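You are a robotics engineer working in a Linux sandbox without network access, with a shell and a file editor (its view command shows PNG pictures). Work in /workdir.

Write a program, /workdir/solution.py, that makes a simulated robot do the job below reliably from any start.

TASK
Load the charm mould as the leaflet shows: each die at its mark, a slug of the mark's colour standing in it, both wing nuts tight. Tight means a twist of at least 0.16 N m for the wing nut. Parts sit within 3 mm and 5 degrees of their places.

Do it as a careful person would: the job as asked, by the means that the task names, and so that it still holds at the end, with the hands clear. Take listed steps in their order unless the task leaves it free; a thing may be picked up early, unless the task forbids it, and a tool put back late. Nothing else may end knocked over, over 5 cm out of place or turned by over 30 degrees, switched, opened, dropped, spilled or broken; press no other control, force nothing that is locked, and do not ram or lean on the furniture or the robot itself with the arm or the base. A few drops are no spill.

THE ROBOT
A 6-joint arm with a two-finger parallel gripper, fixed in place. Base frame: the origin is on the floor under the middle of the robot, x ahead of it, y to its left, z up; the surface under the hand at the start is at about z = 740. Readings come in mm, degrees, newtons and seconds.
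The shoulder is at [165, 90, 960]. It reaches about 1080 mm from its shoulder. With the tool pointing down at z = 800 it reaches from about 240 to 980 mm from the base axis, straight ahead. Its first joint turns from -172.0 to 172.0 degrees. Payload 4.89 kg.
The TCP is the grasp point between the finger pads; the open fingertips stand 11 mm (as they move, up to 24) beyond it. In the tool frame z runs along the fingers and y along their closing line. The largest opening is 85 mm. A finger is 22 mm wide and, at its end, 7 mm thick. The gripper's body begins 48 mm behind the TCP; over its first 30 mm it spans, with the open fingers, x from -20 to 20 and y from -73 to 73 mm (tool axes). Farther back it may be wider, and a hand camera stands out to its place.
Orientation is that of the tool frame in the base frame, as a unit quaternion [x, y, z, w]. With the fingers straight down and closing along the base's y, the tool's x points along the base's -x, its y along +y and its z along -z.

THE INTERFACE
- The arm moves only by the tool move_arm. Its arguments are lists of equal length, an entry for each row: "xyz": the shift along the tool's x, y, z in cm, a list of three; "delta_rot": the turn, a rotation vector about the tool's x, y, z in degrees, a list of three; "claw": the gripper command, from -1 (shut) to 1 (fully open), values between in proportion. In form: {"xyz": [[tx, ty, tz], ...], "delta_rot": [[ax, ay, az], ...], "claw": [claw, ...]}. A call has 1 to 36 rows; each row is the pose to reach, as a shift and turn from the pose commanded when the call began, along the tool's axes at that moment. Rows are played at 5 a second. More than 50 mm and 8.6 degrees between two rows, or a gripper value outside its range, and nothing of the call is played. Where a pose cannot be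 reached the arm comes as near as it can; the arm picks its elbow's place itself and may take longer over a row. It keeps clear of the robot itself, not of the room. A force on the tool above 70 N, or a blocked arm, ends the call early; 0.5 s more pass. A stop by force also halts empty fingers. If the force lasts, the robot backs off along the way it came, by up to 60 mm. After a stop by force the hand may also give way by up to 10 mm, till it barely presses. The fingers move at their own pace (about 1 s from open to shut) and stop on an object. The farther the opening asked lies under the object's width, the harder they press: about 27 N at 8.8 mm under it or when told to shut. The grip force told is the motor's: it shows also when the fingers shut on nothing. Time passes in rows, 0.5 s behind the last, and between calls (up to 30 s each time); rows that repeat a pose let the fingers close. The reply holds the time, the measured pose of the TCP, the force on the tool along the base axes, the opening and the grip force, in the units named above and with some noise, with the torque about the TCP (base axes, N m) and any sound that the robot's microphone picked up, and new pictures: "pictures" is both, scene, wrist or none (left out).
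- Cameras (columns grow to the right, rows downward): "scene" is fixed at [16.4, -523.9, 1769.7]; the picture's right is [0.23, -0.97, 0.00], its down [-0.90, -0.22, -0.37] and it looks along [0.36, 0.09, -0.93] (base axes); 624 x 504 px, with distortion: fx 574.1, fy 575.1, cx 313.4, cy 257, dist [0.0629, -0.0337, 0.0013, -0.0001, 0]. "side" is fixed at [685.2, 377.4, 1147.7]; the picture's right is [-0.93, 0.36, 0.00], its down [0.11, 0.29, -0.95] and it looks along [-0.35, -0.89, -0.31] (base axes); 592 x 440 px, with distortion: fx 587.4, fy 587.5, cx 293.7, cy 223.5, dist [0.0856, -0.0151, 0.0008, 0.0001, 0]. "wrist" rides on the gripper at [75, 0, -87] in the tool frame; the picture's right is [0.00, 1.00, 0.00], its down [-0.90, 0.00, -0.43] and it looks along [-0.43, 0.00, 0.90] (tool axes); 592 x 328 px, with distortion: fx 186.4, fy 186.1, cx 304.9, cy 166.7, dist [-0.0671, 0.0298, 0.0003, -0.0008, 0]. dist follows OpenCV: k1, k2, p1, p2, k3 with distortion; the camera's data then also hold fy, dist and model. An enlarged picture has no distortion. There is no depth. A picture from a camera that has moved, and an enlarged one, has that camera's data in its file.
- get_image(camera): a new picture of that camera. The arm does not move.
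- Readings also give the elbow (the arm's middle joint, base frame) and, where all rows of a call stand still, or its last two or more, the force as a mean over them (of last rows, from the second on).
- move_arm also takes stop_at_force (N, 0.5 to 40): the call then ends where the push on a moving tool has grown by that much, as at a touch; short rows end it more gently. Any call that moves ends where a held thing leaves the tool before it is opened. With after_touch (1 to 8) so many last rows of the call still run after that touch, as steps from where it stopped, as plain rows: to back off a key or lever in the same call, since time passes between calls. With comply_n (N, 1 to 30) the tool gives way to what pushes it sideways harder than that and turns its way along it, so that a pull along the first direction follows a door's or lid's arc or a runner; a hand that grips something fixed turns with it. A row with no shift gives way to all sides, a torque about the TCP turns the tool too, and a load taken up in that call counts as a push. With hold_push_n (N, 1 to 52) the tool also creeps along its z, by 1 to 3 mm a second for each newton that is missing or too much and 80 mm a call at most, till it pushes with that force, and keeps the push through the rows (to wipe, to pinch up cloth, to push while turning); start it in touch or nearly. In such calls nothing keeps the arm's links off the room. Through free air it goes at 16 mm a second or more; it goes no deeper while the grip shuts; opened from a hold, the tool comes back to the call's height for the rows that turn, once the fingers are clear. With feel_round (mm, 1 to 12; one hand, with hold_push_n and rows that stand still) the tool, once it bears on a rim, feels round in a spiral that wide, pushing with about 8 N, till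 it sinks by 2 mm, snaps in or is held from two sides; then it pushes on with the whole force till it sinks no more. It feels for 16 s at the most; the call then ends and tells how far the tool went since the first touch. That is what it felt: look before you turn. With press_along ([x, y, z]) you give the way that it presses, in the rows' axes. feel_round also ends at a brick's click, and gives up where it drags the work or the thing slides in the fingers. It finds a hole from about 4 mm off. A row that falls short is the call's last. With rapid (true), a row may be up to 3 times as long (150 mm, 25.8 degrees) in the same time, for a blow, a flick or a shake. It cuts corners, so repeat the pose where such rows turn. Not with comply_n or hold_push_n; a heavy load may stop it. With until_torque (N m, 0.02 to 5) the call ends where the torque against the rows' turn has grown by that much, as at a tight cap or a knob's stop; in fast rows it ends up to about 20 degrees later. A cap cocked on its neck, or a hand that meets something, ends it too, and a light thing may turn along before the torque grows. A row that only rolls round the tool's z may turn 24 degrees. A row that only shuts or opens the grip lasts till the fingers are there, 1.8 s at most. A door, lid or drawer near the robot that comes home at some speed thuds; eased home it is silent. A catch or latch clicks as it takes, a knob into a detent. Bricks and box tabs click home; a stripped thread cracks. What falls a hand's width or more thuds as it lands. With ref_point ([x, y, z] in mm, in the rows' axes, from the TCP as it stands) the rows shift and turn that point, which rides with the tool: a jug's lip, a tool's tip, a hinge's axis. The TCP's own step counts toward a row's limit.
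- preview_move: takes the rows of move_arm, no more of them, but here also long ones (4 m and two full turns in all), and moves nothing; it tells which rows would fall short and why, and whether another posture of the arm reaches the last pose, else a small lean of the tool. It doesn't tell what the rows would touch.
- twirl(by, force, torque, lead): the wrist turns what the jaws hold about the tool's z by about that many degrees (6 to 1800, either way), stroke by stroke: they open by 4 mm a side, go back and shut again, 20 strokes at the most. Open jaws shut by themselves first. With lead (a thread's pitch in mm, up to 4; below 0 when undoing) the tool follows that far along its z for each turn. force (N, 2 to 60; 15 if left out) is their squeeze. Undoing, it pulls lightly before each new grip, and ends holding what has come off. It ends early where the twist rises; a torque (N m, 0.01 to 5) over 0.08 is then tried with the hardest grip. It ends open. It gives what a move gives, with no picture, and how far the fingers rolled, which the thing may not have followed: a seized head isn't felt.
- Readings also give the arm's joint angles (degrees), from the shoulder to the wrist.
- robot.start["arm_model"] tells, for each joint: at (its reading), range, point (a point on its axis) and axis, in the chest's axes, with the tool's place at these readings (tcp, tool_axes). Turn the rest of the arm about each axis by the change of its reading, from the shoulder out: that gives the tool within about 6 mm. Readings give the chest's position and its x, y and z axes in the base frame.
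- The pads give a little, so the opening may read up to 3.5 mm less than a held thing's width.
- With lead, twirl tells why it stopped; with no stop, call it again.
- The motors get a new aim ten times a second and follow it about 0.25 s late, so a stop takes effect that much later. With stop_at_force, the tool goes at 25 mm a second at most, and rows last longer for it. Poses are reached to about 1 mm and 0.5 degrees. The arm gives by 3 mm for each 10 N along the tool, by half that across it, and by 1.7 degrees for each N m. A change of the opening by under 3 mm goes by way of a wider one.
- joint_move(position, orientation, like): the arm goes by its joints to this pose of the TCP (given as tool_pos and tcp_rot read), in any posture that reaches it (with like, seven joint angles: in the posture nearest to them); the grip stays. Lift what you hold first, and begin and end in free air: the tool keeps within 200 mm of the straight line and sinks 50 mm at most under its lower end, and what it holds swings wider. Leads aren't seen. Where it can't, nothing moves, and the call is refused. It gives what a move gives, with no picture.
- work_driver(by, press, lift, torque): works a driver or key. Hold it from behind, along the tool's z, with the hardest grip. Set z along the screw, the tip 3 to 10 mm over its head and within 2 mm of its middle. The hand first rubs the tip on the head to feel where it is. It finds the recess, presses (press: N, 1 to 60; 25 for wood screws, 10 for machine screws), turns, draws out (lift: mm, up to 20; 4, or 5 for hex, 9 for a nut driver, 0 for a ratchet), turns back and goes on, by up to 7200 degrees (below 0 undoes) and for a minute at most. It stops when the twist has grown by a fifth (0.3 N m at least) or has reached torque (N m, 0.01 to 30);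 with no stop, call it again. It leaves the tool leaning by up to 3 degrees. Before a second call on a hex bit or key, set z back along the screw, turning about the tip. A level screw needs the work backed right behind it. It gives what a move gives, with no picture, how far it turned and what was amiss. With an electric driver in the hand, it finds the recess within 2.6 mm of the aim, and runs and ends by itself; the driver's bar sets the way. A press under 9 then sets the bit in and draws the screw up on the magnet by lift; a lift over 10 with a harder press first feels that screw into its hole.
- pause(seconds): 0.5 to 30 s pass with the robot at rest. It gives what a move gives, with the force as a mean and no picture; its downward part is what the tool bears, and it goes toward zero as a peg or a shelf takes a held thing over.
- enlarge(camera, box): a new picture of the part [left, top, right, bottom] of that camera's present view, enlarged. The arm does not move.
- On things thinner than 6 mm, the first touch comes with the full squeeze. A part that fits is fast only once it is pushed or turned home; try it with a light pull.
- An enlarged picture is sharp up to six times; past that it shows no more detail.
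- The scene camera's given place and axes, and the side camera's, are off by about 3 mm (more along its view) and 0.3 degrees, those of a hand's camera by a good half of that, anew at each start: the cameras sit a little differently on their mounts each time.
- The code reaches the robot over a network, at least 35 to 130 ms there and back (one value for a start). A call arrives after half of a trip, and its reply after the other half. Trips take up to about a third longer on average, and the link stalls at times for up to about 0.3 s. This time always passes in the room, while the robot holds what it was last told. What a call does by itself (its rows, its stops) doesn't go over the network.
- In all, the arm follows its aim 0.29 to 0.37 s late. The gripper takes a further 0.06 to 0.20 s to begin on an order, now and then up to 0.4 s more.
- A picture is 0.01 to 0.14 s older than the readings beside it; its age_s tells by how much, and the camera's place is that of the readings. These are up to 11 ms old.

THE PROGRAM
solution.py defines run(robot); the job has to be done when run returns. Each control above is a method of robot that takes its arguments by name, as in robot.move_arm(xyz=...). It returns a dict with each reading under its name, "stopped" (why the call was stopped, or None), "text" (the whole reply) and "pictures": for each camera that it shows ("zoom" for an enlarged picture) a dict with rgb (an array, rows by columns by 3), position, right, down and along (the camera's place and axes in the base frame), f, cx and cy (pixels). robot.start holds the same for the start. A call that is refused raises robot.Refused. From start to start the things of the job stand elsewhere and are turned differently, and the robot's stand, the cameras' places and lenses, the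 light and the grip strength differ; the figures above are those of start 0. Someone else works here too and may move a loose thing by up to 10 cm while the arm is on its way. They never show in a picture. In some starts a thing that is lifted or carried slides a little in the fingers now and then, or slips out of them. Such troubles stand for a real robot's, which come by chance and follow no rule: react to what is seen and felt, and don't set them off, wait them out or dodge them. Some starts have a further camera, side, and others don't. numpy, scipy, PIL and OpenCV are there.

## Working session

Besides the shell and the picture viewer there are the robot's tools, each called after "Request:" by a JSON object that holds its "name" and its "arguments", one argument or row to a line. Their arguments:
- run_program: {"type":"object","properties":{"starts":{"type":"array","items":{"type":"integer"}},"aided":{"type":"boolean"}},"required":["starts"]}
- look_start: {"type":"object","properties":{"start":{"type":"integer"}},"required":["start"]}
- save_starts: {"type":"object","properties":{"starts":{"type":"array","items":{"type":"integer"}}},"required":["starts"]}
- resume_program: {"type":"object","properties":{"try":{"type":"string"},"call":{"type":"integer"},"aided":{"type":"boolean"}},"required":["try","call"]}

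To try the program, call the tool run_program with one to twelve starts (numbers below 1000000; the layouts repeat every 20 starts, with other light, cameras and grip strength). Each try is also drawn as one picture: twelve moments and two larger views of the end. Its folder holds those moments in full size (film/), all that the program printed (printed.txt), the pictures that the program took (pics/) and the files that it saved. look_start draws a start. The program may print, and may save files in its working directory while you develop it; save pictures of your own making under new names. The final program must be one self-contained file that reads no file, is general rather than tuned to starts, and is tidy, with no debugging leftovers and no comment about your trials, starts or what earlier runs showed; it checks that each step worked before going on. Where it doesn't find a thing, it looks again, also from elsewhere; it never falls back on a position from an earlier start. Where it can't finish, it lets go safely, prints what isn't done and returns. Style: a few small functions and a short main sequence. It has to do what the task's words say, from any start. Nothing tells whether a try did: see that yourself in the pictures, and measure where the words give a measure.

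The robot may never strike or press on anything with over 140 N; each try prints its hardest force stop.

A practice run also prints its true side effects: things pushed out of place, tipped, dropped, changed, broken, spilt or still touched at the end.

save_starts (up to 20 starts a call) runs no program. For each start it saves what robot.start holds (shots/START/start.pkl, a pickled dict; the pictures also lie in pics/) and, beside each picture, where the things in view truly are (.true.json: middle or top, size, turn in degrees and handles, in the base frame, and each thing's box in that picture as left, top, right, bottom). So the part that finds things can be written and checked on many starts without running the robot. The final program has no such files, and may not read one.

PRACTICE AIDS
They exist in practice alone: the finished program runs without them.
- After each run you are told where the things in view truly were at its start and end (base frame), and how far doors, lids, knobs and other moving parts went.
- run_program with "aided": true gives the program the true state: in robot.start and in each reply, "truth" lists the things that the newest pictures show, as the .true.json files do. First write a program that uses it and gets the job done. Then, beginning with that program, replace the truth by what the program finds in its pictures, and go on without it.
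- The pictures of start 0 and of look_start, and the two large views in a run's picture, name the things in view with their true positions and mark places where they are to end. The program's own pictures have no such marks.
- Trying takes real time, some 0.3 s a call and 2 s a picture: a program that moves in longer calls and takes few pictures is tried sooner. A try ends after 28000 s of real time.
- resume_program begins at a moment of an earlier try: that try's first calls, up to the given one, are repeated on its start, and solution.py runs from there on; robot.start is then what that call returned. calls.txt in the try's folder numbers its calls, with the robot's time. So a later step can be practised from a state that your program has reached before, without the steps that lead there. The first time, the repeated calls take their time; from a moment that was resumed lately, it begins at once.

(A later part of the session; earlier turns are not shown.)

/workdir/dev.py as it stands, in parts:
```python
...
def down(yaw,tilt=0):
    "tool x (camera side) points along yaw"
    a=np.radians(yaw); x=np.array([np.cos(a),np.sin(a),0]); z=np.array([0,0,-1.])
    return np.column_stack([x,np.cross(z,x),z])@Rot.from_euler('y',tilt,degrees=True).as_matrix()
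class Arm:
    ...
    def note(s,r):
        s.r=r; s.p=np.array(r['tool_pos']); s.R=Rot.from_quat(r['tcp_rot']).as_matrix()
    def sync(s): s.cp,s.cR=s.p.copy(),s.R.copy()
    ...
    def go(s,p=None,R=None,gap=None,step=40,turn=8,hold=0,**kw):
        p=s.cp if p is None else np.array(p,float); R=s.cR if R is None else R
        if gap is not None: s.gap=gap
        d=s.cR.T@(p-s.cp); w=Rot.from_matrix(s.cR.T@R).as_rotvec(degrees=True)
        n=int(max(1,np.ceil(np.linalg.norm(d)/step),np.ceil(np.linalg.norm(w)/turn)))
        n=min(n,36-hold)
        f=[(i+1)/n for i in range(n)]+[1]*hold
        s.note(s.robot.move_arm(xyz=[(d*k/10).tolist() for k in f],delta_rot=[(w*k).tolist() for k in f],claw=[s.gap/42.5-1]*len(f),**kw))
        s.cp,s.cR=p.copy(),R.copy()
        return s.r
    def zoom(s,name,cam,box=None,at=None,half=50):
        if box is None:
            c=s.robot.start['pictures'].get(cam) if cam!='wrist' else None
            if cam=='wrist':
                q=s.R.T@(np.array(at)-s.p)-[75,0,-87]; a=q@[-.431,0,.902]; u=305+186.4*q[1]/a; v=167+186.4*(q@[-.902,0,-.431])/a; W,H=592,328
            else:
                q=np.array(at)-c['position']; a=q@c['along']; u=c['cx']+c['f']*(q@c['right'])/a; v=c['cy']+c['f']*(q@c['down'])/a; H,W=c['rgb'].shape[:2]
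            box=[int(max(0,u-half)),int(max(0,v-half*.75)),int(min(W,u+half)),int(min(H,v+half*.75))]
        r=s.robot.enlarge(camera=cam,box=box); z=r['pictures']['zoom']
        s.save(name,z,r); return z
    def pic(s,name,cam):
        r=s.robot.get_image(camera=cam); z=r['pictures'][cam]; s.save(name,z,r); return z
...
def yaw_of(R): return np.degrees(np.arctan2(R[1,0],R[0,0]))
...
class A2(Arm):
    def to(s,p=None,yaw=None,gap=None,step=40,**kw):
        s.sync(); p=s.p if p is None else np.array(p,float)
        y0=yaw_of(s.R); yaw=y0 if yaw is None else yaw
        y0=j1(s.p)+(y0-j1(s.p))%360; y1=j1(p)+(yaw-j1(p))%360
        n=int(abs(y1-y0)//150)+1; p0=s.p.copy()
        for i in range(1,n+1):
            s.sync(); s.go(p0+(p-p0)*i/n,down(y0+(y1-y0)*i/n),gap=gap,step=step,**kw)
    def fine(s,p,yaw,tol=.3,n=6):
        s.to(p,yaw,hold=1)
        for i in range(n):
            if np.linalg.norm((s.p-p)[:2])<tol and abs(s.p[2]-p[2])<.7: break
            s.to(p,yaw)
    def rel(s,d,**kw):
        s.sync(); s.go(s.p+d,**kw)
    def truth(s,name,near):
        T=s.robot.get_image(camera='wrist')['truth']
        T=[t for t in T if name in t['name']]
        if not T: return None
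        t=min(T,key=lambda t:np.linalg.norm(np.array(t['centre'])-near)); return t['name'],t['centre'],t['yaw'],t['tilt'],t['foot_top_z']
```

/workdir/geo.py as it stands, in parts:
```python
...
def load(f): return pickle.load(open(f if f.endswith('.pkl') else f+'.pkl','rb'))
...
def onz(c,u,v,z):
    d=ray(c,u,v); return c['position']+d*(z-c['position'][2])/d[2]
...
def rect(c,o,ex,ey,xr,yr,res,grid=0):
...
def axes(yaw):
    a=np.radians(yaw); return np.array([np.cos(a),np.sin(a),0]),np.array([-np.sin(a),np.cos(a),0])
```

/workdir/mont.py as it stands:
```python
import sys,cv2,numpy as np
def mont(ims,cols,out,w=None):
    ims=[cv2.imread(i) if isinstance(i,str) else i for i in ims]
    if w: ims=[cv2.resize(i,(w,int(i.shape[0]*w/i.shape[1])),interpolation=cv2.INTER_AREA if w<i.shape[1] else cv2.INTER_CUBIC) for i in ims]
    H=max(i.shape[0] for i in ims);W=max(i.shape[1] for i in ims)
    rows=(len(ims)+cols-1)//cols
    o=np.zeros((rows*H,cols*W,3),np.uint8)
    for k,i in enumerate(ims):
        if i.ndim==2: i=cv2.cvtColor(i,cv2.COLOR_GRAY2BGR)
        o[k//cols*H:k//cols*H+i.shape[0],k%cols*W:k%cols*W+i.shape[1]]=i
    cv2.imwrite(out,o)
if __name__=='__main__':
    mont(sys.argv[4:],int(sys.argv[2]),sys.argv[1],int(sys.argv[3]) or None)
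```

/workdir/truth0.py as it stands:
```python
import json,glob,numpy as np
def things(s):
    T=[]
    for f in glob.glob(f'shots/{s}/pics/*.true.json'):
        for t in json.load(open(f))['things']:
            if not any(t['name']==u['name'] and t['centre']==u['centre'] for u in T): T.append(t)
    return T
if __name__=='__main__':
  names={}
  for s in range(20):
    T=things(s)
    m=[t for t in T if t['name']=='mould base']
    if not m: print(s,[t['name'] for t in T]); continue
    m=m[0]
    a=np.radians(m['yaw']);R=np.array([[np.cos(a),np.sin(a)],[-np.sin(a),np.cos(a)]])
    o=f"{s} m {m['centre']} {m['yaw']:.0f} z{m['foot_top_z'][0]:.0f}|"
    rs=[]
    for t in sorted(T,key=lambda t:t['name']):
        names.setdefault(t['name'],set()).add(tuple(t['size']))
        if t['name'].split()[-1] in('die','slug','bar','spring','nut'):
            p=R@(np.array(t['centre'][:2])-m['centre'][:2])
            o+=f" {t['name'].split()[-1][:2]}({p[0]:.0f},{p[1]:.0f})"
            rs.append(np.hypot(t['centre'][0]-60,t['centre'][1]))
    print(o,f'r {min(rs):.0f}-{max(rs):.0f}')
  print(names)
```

```bash
cd /workdir; head -60 runs/009_start4/printed.txt | cut -c1-200
```

```text
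s 369.5 [ 610.5 -204.6  865.9] -180.0 [0.7, -0.7, -1.0] [-0.01, -0.02, -0.01] 38.3 None []
fwd0 372.0 [ 611.5 -204.8  865.1] -0.1 [3.0, 2.1, -1.1] [-0.07, -0.09, 0.03] 38.3 None []
('wing nut', [611.0, -205.0, 853.0], 90.0, 0, [842.0, 863.0])
 grip 379.3 [ 610.9 -204.8  865.8] -179.9 [4.0, 1.4, -0.5] [0.03, -0.05, 0.03] 38.4 None []
fwd1 381.9 [ 611.3 -205.   865.1] 0.0 [-0.2, 1.0, 0.7] [-0.01, -0.02, 0.03] 38.4 None []
 grip 388.2 [ 610.9 -204.7  865.2] -179.8 [-0.7, 3.9, 0.9] [0.0, -0.02, 0.02] 38.2 None []
fwd2 390.7 [ 611.3 -204.7  864.6] 0.0 [2.8, 0.0, 0.0] [-0.06, -0.11, 0.03] 38.2 None []
 grip 397.4 [ 610.6 -204.8  865. ] -180.0 [-0.4, -0.3, -1.1] [-0.04, -0.01, 0.01] 38.4 None []
fwd3 399.9 [ 611.4 -204.9  864.1] -0.2 [3.0, 0.0, 1.6] [-0.03, -0.07, 0.03] 38.4 None []
('wing nut', [611.0, -205.0, 851.0], -91.0, 0, [841.0, 861.0])
 grip 406.2 [ 610.7 -204.8  864.5] -179.9 [-0.7, -0.5, 2.4] [0.03, -0.02, 0.0] 38.6 None []
fwd4 408.7 [ 611.5 -204.9  863.6] -0.3 [3.7, 2.9, 1.6] [-0.04, -0.1, 0.03] 38.6 None []
 grip 415.1 [ 610.4 -204.7  863.5] 179.8 [0.9, 0.9, 0.9] [0.02, 0.01, 0.01] 38.5 None []
fwd5 417.6 [ 611.7 -204.9  863. ] -0.5 [2.8, 0.5, 0.3] [-0.02, -0.12, 0.03] 38.5 None []
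 grip 424.2 [ 610.3 -204.7  863. ] -180.0 [0.7, 1.1, 0.4] [0.02, -0.01, 0.01] 38.4 None []
fwd6 426.9 [ 611.8 -204.8  862.1] -0.5 [6.4, 1.9, -0.7] [-0.02, -0.16, 0.03] 38.4 None []
('wing nut', [611.0, -205.0, 849.0], 88.0, 0, [839.0, 859.0])
 grip 434.1 [ 610.5 -204.8  863. ] 179.8 [0.5, -0.6, -0.5] [-0.01, -0.03, -0.02] 38.3 None []
fwd7 436.6 [ 612.1 -204.9  862.3] -0.3 [7.0, -0.1, -0.3] [-0.02, -0.13, 0.01] 38.3 None []
 grip 443.9 [ 610.5 -204.7  861.8] 179.9 [-0.5, 0.4, 2.9] [-0.01, 0.02, 0.0] 38.3 None []
fwd8 446.4 [ 611.6 -204.9  861.2] -0.3 [3.7, 0.3, 1.7] [0.0, 0.02, -0.01] 38.3 None []
 grip 452.6 [ 610.3 -205.   861. ] 179.8 [0.1, 1.6, 0.8] [0.01, -0.04, 0.03] 38.4 None []
fwd9 455.1 [ 611.7 -204.8  859.9] -0.6 [3.8, 0.1, -0.2] [-0.04, -0.11, 0.0] 38.4 None []
('wing nut', [611.0, -205.0, 847.0], -93.0, 0, [837.0, 857.0])
 grip 461.8 [ 609.8 -205.   860.7] 179.9 [0.1, -0.3, -0.4] [-0.03, 0.0, -0.01] 38.4 None []
fwd10 464.3 [ 612. -205.  860.] -0.2 [5.6, -1.7, 0.6] [-0.04, -0.12, 0.04] 38.4 None []
 grip 471.3 [ 610.4 -204.9  859.7] 179.5 [0.4, 0.0, -0.7] [-0.02, 0.01, 0.03] 38.2 None []
fwd11 473.9 [ 611.5 -204.9  859.1] 15.2 [-0.5, -0.3, 0.2] [0.06, 0.02, -0.17] 38.2 stopped in row 9: the torque grew by the amount asked; the commanded pose is now the measured one []
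t: 473.9
tool_pos: [611.5, -204.9, 859.1]
tcp_rot: [0.991, 0.132, 0.0, -0.004]
force: [-0.5, -0.3, 0.2]
wrist_torque: [0.06, 0.02, -0.17]
finger_gap: 38.2
grip_force: 33.0
joint angles: [-33.7, 23.6, 0.0, 105.6, 128.9, 89.7, 131.1]
elbow: [204.2, -87.5, 1351.2]
joints allow a turn about the tool's z of: [40.0, -300.0]
chest position: [-0.1, -0.0, 960.1]
chest axes: [[1.0, 0.0, 0.0], [0.0, 1.0, 0.0], [0.0, 0.0, 1.0]]
stopped in row 9: the torque grew by the amount asked; the commanded pose is now the measured one
('wing nut', [611.0, -205.0, 846.0], -76.0, 0, [836.0, 856.0])
0 12.2 0.195 [-0.02, 0.04, 0.21] [0.7, 0.3, 0.3] 38.2 [] ([611.0, -205.0, 846.0], -79.0, 0, [836.0, 856.0])
1 8.5 0.215 [0.01, 0.03, 0.28] [0.5, 0.5, -0.2] 38.2 [] 
2 4.4 0.26 [0.01, 0.01, 0.3] [-0.3, -1.0, -0.3] 38.2 [] 
3 0.5 0.205 [0.02, -0.04, 0.24] [0.7, 0.1, -0.4] 38.2 [] ([611.0, -205.0, 846.0], -90.0, 0, [836.0, 856.0])
4 -3.3 0.2 [0.03, -0.04, 0.34] [-1.0, -0.3, 0.4] 38.2 [] 
5 -7.7 0.135 [-0.08, 0.42, 0.14] [-3.2, -3.6, -0.1] 38.2 [] 
6 -12.1 -0.005 [-0.06, 0.22, 0.13] [-1.4, -3.1, -0.2] 38.1 [] ([611.0, -205.0, 846.0], -90.0, 0, [836.0, 856.0])
7 -16.2 -0.115 [0.02, 0.01, 0.05] [-0.3, -2.6, -1.4] 37.5 [] 
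8 -20.3 -0.25 [-0.02, 0.09, -0.07] [-2.6, -4.0, -0.4] 37.3 [] 
9 -24.8 -0.305 [-0.07, 0.29, -0.24] [-1.7, -3.9, 0.2] 36.5 [] ([611.0, -205.0, 846.0], -90.0, 0, [836.0, 856.0])
10 -28.5 -0.325 [-0.04, -0.08, -0.19] [-0.5, -3.6, -0.5] 35.2 [] 
11 -29.5 -0.24 [-0.12, -0.04, -0.23] [2.4, -1.3, 0.6] 34.7 [] 
12 -29.5 -0.23 [-0.11, -0.05, -0.27] [4.0, 2.3, -0.6] 34.7 [] ([611.0, -205.0, 846.0], -90.0, 0, [836.0, 856.0])
13 -29.9 -0.29 [-0.04, -0.04, -0.24] [3.4, 5.5, -0.5] 34.7 [] 
14 -29.9 -0.31 [-0.03, -0.05, -0.32] [7.5, 4.8, -0.3] 34.7 [] 
15 -30.3 -0.295 [0.04, -0.08, -0.28] [7.3, 8.4, 0.0] 34.7 [] ([611.0, -205.0, 846.0], -89.0, 0, [836.0, 856.0])
16 -30.3 -0.325 [0.12, -0.06, -0.32] [5.4, 10.4, 0.6] 34.0 [] 
17 -30.1 0.0 [0.2, -0.05, -0.04] [5.4, 13.5, 0.8] 16.0 [] 
```

```bash
cd /workdir; cat > solution.py <<'EOF'
import sys; sys.path.insert(0,'/workdir')
from dev import *
def roll(a,deg,dz,claw,step=20,**kw):
    n=int(np.ceil(abs(deg)/step))
    a.note(a.robot.move_arm(xyz=[[0,0,dz/10*(i+1)/n] for i in range(n)],delta_rot=[[0,0,deg*(i+1)/n] for i in range(n)],claw=[claw]*n,**kw))
def run(robot):
    r=robot.pause(seconds=.5); robot.start.update(r)
    a=A2(robot); a.gap=0
    S=np.array([611,-205,844.])
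    def sh(t): r=a.r; print(t,r['t'],a.p,round(yaw_of(a.R),1),r['force'],r['wrist_torque'],r['finger_gap'],str(r['stopped'])[:30],[l for l in r['text'].split('\n') if l.startswith('sound')])
    def mean(): r=robot.pause(seconds=.5); return r['mean force']
    sh('s')
    a.rel([0,0,8]); a.fine([611,-205,876],240)
    a.to([611,-205,865],stop_at_force=3,step=2); sh('touch'); print(mean(),a.truth('nut',S))
    for k in range(3):
        roll(a,90,.3,-1,hold_push_n=3); sh('push'); print(mean(),a.truth('nut',S))
        z=a.p[2]; a.rel([0,0,3],stop_at_force=4,step=1); sh('pull'); print(mean(),a.truth('nut',S)); a.to([*a.p[:2],z])
    a.go(gap=52); a.rel([0,0,4]); y=yaw_of(a.R)+270
    for i in range(20):
        a.to([611,-205,871],y,turn=20); a.gap=0
        roll(a,0.01,0,-1); sh(' grip')
        roll(a,180,.6,-1,until_torque=.06,step=10); sh(f'fwd{i}')
        if a.r['stopped']: break
        a.sync(); a.go(gap=52)
    print(a.truth('nut',S))
    a.zoom('flat','wrist',at=S,half=50)
    for i in range(24):
        roll(a,2,0,-1)
        print(i,round(yaw_of(a.R),1),np.mean([robot.pause(seconds=.5)['wrist_torque'][2] for k in range(3)]).round(3),a.r['wrist_torque'],a.r['force'],a.r['finger_gap'],[l for l in a.r['text'].split('\n') if 'sound' in l or 'heard' in l], a.truth('nut',S)[1:3] if i%3==0 else '')
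    a.sync(); a.go(gap=52); print(a.truth('nut',S))
EOF
python3 - <<'EOF'
s=open('/workdir/dev.py').read()
s=s.replace("        n=min(n,36-hold)","        if turn>8.6: n=max(n,1); d=d*0 if n>1 else d\n        n=min(n,36-hold)")
s=s.replace("        f=[(i+1)/n","        if turn>8.6: w[:2]=0\n        f=[(i+1)/n")
open('/workdir/dev.py','w').write(s)
s=open('/workdir/solution.py').read()
s=s.replace("a.to([611,-205,871],y,turn=20); a.gap=0","a.to(None,y,turn=20); a.fine([611,-205,871-min(i,3)*.3],y); a.gap=0")
open('/workdir/solution.py','w').write(s)
EOF
```

```text
(no output)
```

Request:
{"name": "resume_program", "arguments": {
  "try": "007_start4",
  "call": 344,
  "aided": true
}}

```text
start 4: the program ran to its end; ended at 690 s after 262 calls; force stops 0; side effects: none; picture: runs/010_start4/film.png
truly, at the start (base frame, mm): flower die middle [613.0, 188.0, 751.0], turned -33.0 degrees; plastic slug middle [590.0, -344.0, 751.0], turned -101.0 degrees; star die middle [538.0, 86.0, 751.0], turned -15.0 degrees; plastic slug middle [545.0, -373.0, 751.0], turned -67.0 degrees; heart die middle [655.0, 118.0, 751.0], turned 84.0 degrees; plastic slug middle [580.0, -286.0, 751.0], turned -12.0 degrees; press bar middle [750.0, -147.0, 749.0], turned -116.0 degrees; die spring middle [524.0, -243.0, 752.0], turned 117.0 degrees; die spring middle [523.0, -182.0, 752.0], turned 21.0 degrees; wing nut middle [743.0, -316.0, 750.0], turned -129.0 degrees; wing nut middle [718.0, -411.0, 750.0], turned 39.0 degrees; mould base middle [603.0, -105.0, 792.0], turned -90.0 degrees
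truly, at the end (base frame, mm): flower die middle [611.0, -49.0, 765.0], turned -90.0 degrees; plastic slug middle [613.0, -49.0, 781.0], turned -12.0 degrees; star die middle [611.0, -105.0, 765.0], turned -90.0 degrees; plastic slug middle [612.0, -106.0, 781.0], turned 23.0 degrees; heart die middle [611.0, -161.0, 765.0], turned -90.0 degrees; plastic slug middle [612.0, -160.0, 781.0], turned -102.0 degrees; press bar middle [610.0, -105.0, 801.0], turned -90.0 degrees; die spring middle [524.0, -243.0, 752.0], turned 117.0 degrees; die spring middle [610.0, -206.0, 822.0], turned 112.0 degrees; wing nut middle [611.0, -205.0, 846.0], turned -30.0 degrees; wing nut middle [718.0, -411.0, 750.0], turned 39.0 degrees; mould base middle [604.0, -105.0, 792.0], turned -90.0 degrees; leaflet middle [933.0, -96.0, 873.0], turned -91.0 degrees
 -0.6, 1.3] [-0.02, -0.01, 0.02] 3.8 None []
fwd7 536.1 [ 611.  -204.9  870.4] 61.3 [0.2, 0.9, 3.2] [0.03, -0.01, 0.04] 3.8 None []
 grip 549.2 [ 610.9 -204.5  870.6] -119.0 [2.0, -1.5, 2.9] [-0.08, -0.03, 0.0] 3.6 None []
fwd8 553.9 [ 610.7 -205.8  869.7] 61.1 [2.0, -3.2, 2.9] [0.09, -0.08, 0.04] 3.6 None []
 grip 567.5 [ 610.9 -205.4  870. ] -118.8 [1.2, 0.1, 0.1] [0.04, -0.03, 0.02] 3.6 None []
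fwd9 572.5 [ 610.9 -205.1  869.4] 61.3 [-0.3, -0.1, 0.6] [-0.01, -0.02, 0.04] 3.6 None []
 grip 585.9 [ 610.6 -205.1  870.2] -118.8 [2.0, -1.3, -1.3] [-0.06, -0.04, 0.0] 4.0 None []
fwd10 588.9 [ 610.7 -205.1  869.9] 171.6 [1.1, 0.4, 1.0] [0.04, 0.02, -0.07] 4.0 stopped in row 9: the torque g []
('wing nut', [611.0, -205.0, 846.0], -8.0, 0, [836.0, 856.0])
0 170.9 0.117 [0.01, 0.04, 0.13] [1.5, -0.4, -0.2] 4.0 [] ([611.0, -205.0, 846.0], -9.0)
1 169.0 0.137 [0.01, 0.0, 0.13] [1.4, 0.5, 0.4] 4.0 [] 
2 167.1 0.117 [0.04, -0.03, 0.12] [-0.2, -2.4, 0.2] 4.0 [] 
3 165.2 0.143 [-0.13, 0.13, 0.16] [0.3, -3.3, 0.3] 4.0 [] ([611.0, -205.0, 846.0], -14.0)
4 163.3 0.197 [-0.05, 0.02, 0.21] [2.3, -4.2, -0.1] 4.0 [] 
5 161.4 0.233 [-0.02, -0.05, 0.23] [1.5, -3.0, 0.2] 4.0 [] 
6 159.4 0.22 [-0.05, -0.01, 0.24] [-0.1, -4.4, -0.2] 4.0 [] ([611.0, -205.0, 846.0], -20.0)
7 157.2 0.273 [-0.08, 0.03, 0.26] [-0.1, -3.4, 0.3] 4.0 [] 
8 155.5 0.283 [0.0, 0.02, 0.32] [0.9, -1.4, 0.7] 4.0 [] 
9 153.4 0.287 [0.03, -0.03, 0.28] [3.2, -0.9, 0.0] 3.7 [] ([611.0, -205.0, 846.0], -26.0)
10 151.2 0.297 [0.0, 0.0, 0.26] [4.1, -1.6, 0.0] 3.7 [] 
11 149.1 0.303 [0.02, 0.04, 0.35] [4.1, -0.3, 0.0] 3.7 [] 
12 148.0 0.58 [0.01, 0.02, 0.65] [2.6, -2.0, -0.5] 3.7 [] ([611.0, -205.0, 846.0], -30.0)
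13 145.9 0.67 [-0.02, 0.0, 0.68] [2.9, -1.3, -0.3] 5.1 [] 
14 144.1 0.737 [-0.05, -0.03, 0.75] [0.7, -0.5, 0.9] 5.7 [] 
15 142.2 0.75 [0.03, -0.03, 0.8] [0.6, -0.3, -0.2] 6.4 [] ([611.0, -205.0, 846.0], -30.0)
16 140.2 0.803 [0.02, 0.03, 0.8] [-0.4, -0.2, -0.4] 7.4 [] 
17 138.3 0.787 [-0.03, 0.03, 0.86] [-3.8, -0.5, -0.9] 8.1 [] 
18 136.4 0.813 [0.05, 0.01, 0.89] [0.8, -0.3, 0.4] 8.9 [] ([611.0, -205.0, 846.0], -30.0)
19 134.2 0.817 [-0.12, 0.44, 0.86] [-3.6, -0.5, 0.5] 9.6 [] 
20 132.4 0.867 [-0.03, 0.08, 0.89] [-1.3, -3.7, -0.4] 10.3 [] 
21 130.3 0.907 [0.04, -0.03, 0.97] [-0.2, -0.2, 0.4] 11.2 [] ([611.0, -205.0, 846.0], -30.0)
22 128.4 0.907 [0.0, 0.05, 0.98] [0.8, 1.2, -0.4] 11.8 [] 
23 126.6 0.98 [0.03, 0.1, 1.04] [-0.1, -0.4, 0.5] 12.9 [] 
('wing nut', [611.0, -205.0, 846.0], -30.0, 0, [836.0, 856.0])
```

```bash
cd /workdir; head -40 runs/010_start4/printed.txt | cut -c1-200
```

```text
s 369.5 [ 610.5 -204.6  865.9] -180.0 [0.7, -0.7, -1.0] [-0.01, -0.02, -0.01] 38.3 None []
touch 380.2 [ 611.  -205.1  865.8] -119.7 [-0.2, 0.1, 0.1] [-0.02, 0.0, -0.02] 38.3 stopped in row 6: the force on []
[0.63, 0.11, -0.28] ('wing nut', [611.0, -205.0, 853.0], -30.0, 0, [843.0, 863.0])
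push 383.0 [ 610.8 -204.5  865.4] 150.0 [-3.6, 3.2, 3.1] [0.06, -0.02, 0.0] 38.3 None []
[-3.31, 3.72, 3.34] ('wing nut', [611.0, -205.0, 853.0], -120.0, 0, [843.0, 863.0])
pull 385.4 [ 610.8 -204.5  865.4] 149.9 [-1.1, 3.0, -2.7] [0.04, -0.15, -0.02] 38.3 None []
[-2.27, 2.75, -1.17] ('wing nut', [611.0, -205.0, 853.0], -120.0, 0, [843.0, 863.0])
push 389.1 [ 611.2 -204.5  865. ] 60.5 [0.6, 2.8, 2.2] [0.14, 0.23, 0.04] 38.3 None []
[-0.2, 3.25, 2.38] ('wing nut', [611.0, -205.0, 853.0], 150.0, 0, [842.0, 863.0])
pull 391.5 [ 611.2 -204.5  865. ] 60.4 [0.1, 0.2, -2.3] [0.11, 0.14, -0.07] 38.3 None []
[0.28, 0.05, -2.94] ('wing nut', [611.0, -205.0, 853.0], 150.0, 0, [842.0, 863.0])
push 395.5 [ 611.6 -205.1  864.9] -28.8 [-0.2, -0.3, 1.8] [0.0, 0.02, 0.03] 38.3 None []
[-0.5, 0.36, 2.76] ('wing nut', [611.0, -205.0, 852.0], 61.0, 0, [842.0, 862.0])
pull 398.3 [ 611.6 -205.1  864.9] -28.8 [0.0, 1.3, 0.7] [0.05, -0.02, 0.0] 38.3 stopped in row 3: the force on []
[0.21, 0.11, 0.03] ('wing nut', [611.0, -205.0, 852.0], 61.0, 0, [842.0, 862.0])
 grip 414.7 [ 610.6 -205.5  871.3] -118.4 [-0.1, -2.7, 0.2] [-0.03, 0.03, 0.01] 16.7 None []
fwd0 419.4 [ 611.5 -204.3  870.8] 61.4 [-1.1, 3.5, 2.9] [0.05, 0.02, 0.05] 16.7 None []
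 grip 432.5 [ 610.8 -205.3  870.4] -118.8 [-0.7, -0.4, -0.5] [-0.14, 0.36, 0.02] 16.8 None []
fwd1 437.3 [ 611.3 -204.6  869.6] 61.3 [1.2, 4.1, 0.2] [0.08, -0.06, 0.03] 16.8 None []
 grip 450.9 [ 611.5 -204.7  870.4] -119.2 [0.2, -0.4, 0.0] [0.0, 0.01, -0.01] 16.9 None []
fwd2 456.1 [ 611.2 -205.2  869.7] 61.1 [-0.1, -0.2, 0.7] [0.01, 0.02, 0.03] 16.9 None []
 grip 463.6 [ 611.  -205.1  869.7] -118.7 [1.6, -1.1, 0.1] [-0.01, -0.04, -0.03] 16.7 None []
fwd3 468.8 [ 611.3 -204.7  869. ] 61.3 [-0.6, 0.2, 0.1] [-0.02, 0.02, 0.06] 16.7 None []
 grip 481.6 [ 611.1 -204.8  870.1] -118.8 [-0.7, -1.2, 0.7] [0.01, 0.01, 0.01] 16.7 None []
fwd4 486.4 [ 610.9 -205.   869.4] 61.0 [3.6, -1.4, 0.5] [-0.01, -0.02, 0.01] 16.7 None []
 grip 494.1 [ 611.  -205.2  872.3] -118.8 [-1.8, 0.4, 3.6] [0.01, 0.01, -0.03] 3.5 None []
fwd5 499.1 [ 611.2 -204.8  871.6] 61.0 [-1.8, 0.1, 2.7] [0.0, -0.09, 0.05] 3.5 None []
 grip 512.9 [ 611.  -205.3  871.6] -118.6 [-3.6, 1.7, 3.1] [-0.02, 0.22, 0.0] 3.4 None []
fwd6 517.6 [ 611.5 -204.9  870.9] 61.3 [-2.4, 3.5, 3.6] [0.03, 0.2, 0.04] 3.4 None []
 grip 531.3 [ 611.  -205.4  871.2] -118.5 [0.5, -0.6, 1.3] [-0.02, -0.01, 0.02] 3.8 None []
fwd7 536.1 [ 611.  -204.9  870.4] 61.3 [0.2, 0.9, 3.2] [0.03, -0.01, 0.04] 3.8 None []
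 grip 549.2 [ 610.9 -204.5  870.6] -119.0 [2.0, -1.5, 2.9] [-0.08, -0.03, 0.0] 3.6 None []
fwd8 553.9 [ 610.7 -205.8  869.7] 61.1 [2.0, -3.2, 2.9] [0.09, -0.08, 0.04] 3.6 None []
 grip 567.5 [ 610.9 -205.4  870. ] -118.8 [1.2, 0.1, 0.1] [0.04, -0.03, 0.02] 3.6 None []
fwd9 572.5 [ 610.9 -205.1  869.4] 61.3 [-0.3, -0.1, 0.6] [-0.01, -0.02, 0.04] 3.6 None []
 grip 585.9 [ 610.6 -205.1  870.2] -118.8 [2.0, -1.3, -1.3] [-0.06, -0.04, 0.0] 4.0 None []
fwd10 588.9 [ 610.7 -205.1  869.9] 171.6 [1.1, 0.4, 1.0] [0.04, 0.02, -0.07] 4.0 stopped in row 9: the torque g []
('wing nut', [611.0, -205.0, 846.0], -8.0, 0, [836.0, 856.0])
0 170.9 0.117 [0.01, 0.04, 0.13] [1.5, -0.4, -0.2] 4.0 [] ([611.0, -205.0, 846.0], -9.0)
1 169.0 0.137 [0.01, 0.0, 0.13] [1.4, 0.5, 0.4] 4.0 [] 
```

```bash
cd /workdir; cat > t5.py <<'EOF'
from geo import *
from truth0 import things
for s in range(20):
    d=pickle.load(open(f'shots/{s}/start.pkl','rb')); c=d['pictures']['scene']
    aim=c['position']+c['along']*(740-c['position'][2])/c['along'][2]
    m=[t['centre'] for t in things(s) if t['name']=='mould base']
    P=np.array([t['centre'] for t in things(s) if t['name'].split()[-1] in('die','slug','bar','spring','nut')])
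    print(s,aim[:2].round(),m,P.mean(0).round(), np.hypot(P[:,0]-60,P[:,1]).max().round())
R='runs/007_start4/'
c=load(R+'alls'); ex,ey=axes(-90)
im=rect(c,[603,-105+137,740],[1,0,0],[0,0,1],(-60,70),(-10,110),.2,10)
c=load('runs/004_start4/w2')
mont([im,rect(c,[604,-107,752],ex,ey,(-160,160),(-70,70),.3,20)],2,'v/a.png')
EOF
python3 t5.py
cat > solution.py <<'EOF'
import sys; sys.path.insert(0,'/workdir')
from dev import *
def clip(p,r=770):
    p=np.array(p,float); d=p[:2]-[60,0]; n=np.linalg.norm(d); p[:2]=[60,0]+d*np.clip(n,330,r)/n; return p
def run(robot):
    a=A2(robot); rng=np.random.default_rng(1)
    T=list(robot.start['truth'])
    def more():
        for t in robot.get_image(camera='wrist')['truth']:
            if not any(t['name']==u['name'] and t['centre']==u['centre'] for u in T): T.append(t)
    c=robot.start['pictures']['scene']; aim=c['position']+c['along']*(740-c['position'][2])/c['along'][2]
    a.to([*a.p[:2],1050]); az=np.degrees(np.arctan2(aim[1],aim[0]-60))
    a.to(clip([*aim[:2],1050]),az+180,hold=1); a.zoom('aim','wrist',[130,5,480,199]); more()
    m=[t for t in T if t['name']=='mould base']
    if not m:
        print('no mould'); a.pic('full','wrist')
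        import find0; m=[find0.find(a,pickle.load(open('aim.pkl','rb')))]
    M=np.array(m[0]['centre'])*[1,1,0]+[0,0,740]; my=m[0]['yaw']; r=np.radians(my)
    ex=np.array([np.cos(r),np.sin(r),0]); ey=np.array([-ex[1],ex[0],0])
    def at(x,y,z): return M+ex*x+ey*y+[0,0,z]
    k=0
    for yaw,tilt,h in [(0,0,150),(0,25,170),(-90,0,150),(90,0,150),(0,-15,180)]:
        R=down(my-90+yaw,tilt); G=at(0,-20,20); p=G-R[:,2]*h+R[:,0]*10
        a.to(p,my-90+yaw); a.sync(); a.go(p,R,hold=2)
        a.zoom(f'c{k}','wrist',at=G,half=int(186*95/(h+87)*(1 if yaw%180==0 else 1.6))); k+=1
    for i,(x,y) in enumerate([(-150,-90),(-150,110),(230,110),(230,-90)]):
        a.to(clip(at(x,y,290)),my-90,hold=1); a.zoom(f's{i}','wrist',[130,5,480,199]); more()
    pickle.dump((T,M,my),open('T.pkl','wb'))
    P=[(i,t) for i,t in enumerate(T) if t['name'].split()[-1] in('die','slug','spring','nut','bar','ladybird') or t['name']=='flower centre' and (np.array(t['centre'])-M)@ex>-400]
    for i,t in sorted(P,key=lambda t:np.array(t[1]['centre'])@ex):
        c=np.array(t['centre']); kind=t['name'].split()[-1]
        yaw=t['yaw']+(90 if kind=='nut' else 0)
        if kind in('slug','spring','centre','ladybird'): yaw=my-90+rng.uniform(-60,60)
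        if down(yaw)[:,0]@ey>0: yaw+=180
        near=abs((c-M)@ex)<190 and abs((c-M)@ey)<110 or (c-M)@ey>150
        a.to([*a.p[:2],910]); a.to(clip([*c[:2],910],880),yaw,gap=55)
        if not near and kind!='bar': a.to(clip([*c[:2],830],880),yaw,stop_at_force=10)
        a.go(hold=1)
        a.zoom(f'p{i}','wrist',at=c,half=150 if kind=='bar' else 50)
EOF
cat > find0.py <<'EOF'
import cv2,numpy as np,itertools
from geo import onz
def find(a,c):
    h=cv2.cvtColor(c['rgb'],cv2.COLOR_RGB2HSV).astype(int); B=[]
    for lo,hi,s in[(120,150,70),(18,32,130),(-8,6,110)]:
        m=(((h[...,0]-lo)%180)<=hi-lo)&(h[...,1]>s)
        N,L,S,C=cv2.connectedComponentsWithStats(m.astype(np.uint8))
        B.append([onz(c,*C[i],760) for i in range(1,N) if 15<S[i,4]<400])
    n=np.linalg.norm
    p,y,r=min(itertools.product(*B),key=lambda t:abs(n(t[0]-t[2])-112)+n((t[0]+t[2])/2-t[1]))
    ex=(r-p)/n(r-p); return dict(centre=y+26.5*np.array([-ex[1],ex[0],0]),yaw=np.degrees(np.arctan2(ex[1],ex[0])))
EOF
```

```text
0 [ 416. -428.] [[423.0, -501.0, 792.0]] [ 348. -558.  751.] 921.0
1 [ 619. -501.] [] [ 550. -587.  751.] 962.0
2 [581. 123.] [[553.0, 45.0, 792.0]] [646. -17. 751.] 709.0
3 [532.  58.] [[553.0, 45.0, 792.0]] [573. -11. 751.] 696.0
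4 [606. -61.] [[603.0, -105.0, 792.0]] [ 616. -174.  751.] 776.0
5 [568. 104.] [[603.0, 95.0, 792.0]] [602.   6. 751.] 731.0
6 [ 479. -394.] [[458.0, -465.0, 792.0]] [ 403. -524.  751.] 814.0
7 [547.  68.] [[603.0, 45.0, 792.0]] [630. -33. 751.] 755.0
8 [ 534. -482.] [[494.0, -430.0, 792.0]] [ 439. -517.  751.] 793.0
9 [ 578. -504.] [[529.0, -465.0, 792.0]] [ 506. -537.  751.] 870.0
10 [547.   1.] [[553.0, -5.0, 792.0]] [565. -75. 751.] 686.0
11 [644. -77.] [] [618. -62. 751.] 730.0
12 [441. -28.] [[553.0, 45.0, 792.0]] [575. -55. 751.] 705.0
13 [571.  38.] [] [570. -96. 751.] 715.0
14 [ 561. -335.] [] [ 553. -494.  751.] 896.0
15 [ 455. -599.] [] [ 509. -556.  751.] 871.0
16 [ 356. -593.] [] [ 432. -585.  751.] 887.0
17 [ 580. -113.] [[603.0, -5.0, 792.0]] [619. -52. 751.] 740.0
18 [ 413. -589.] [[423.0, -571.0, 792.0]] [ 416. -634.  751.] 903.0
19 [ 628. -443.] [] [ 539. -585.  751.] 933.0
```

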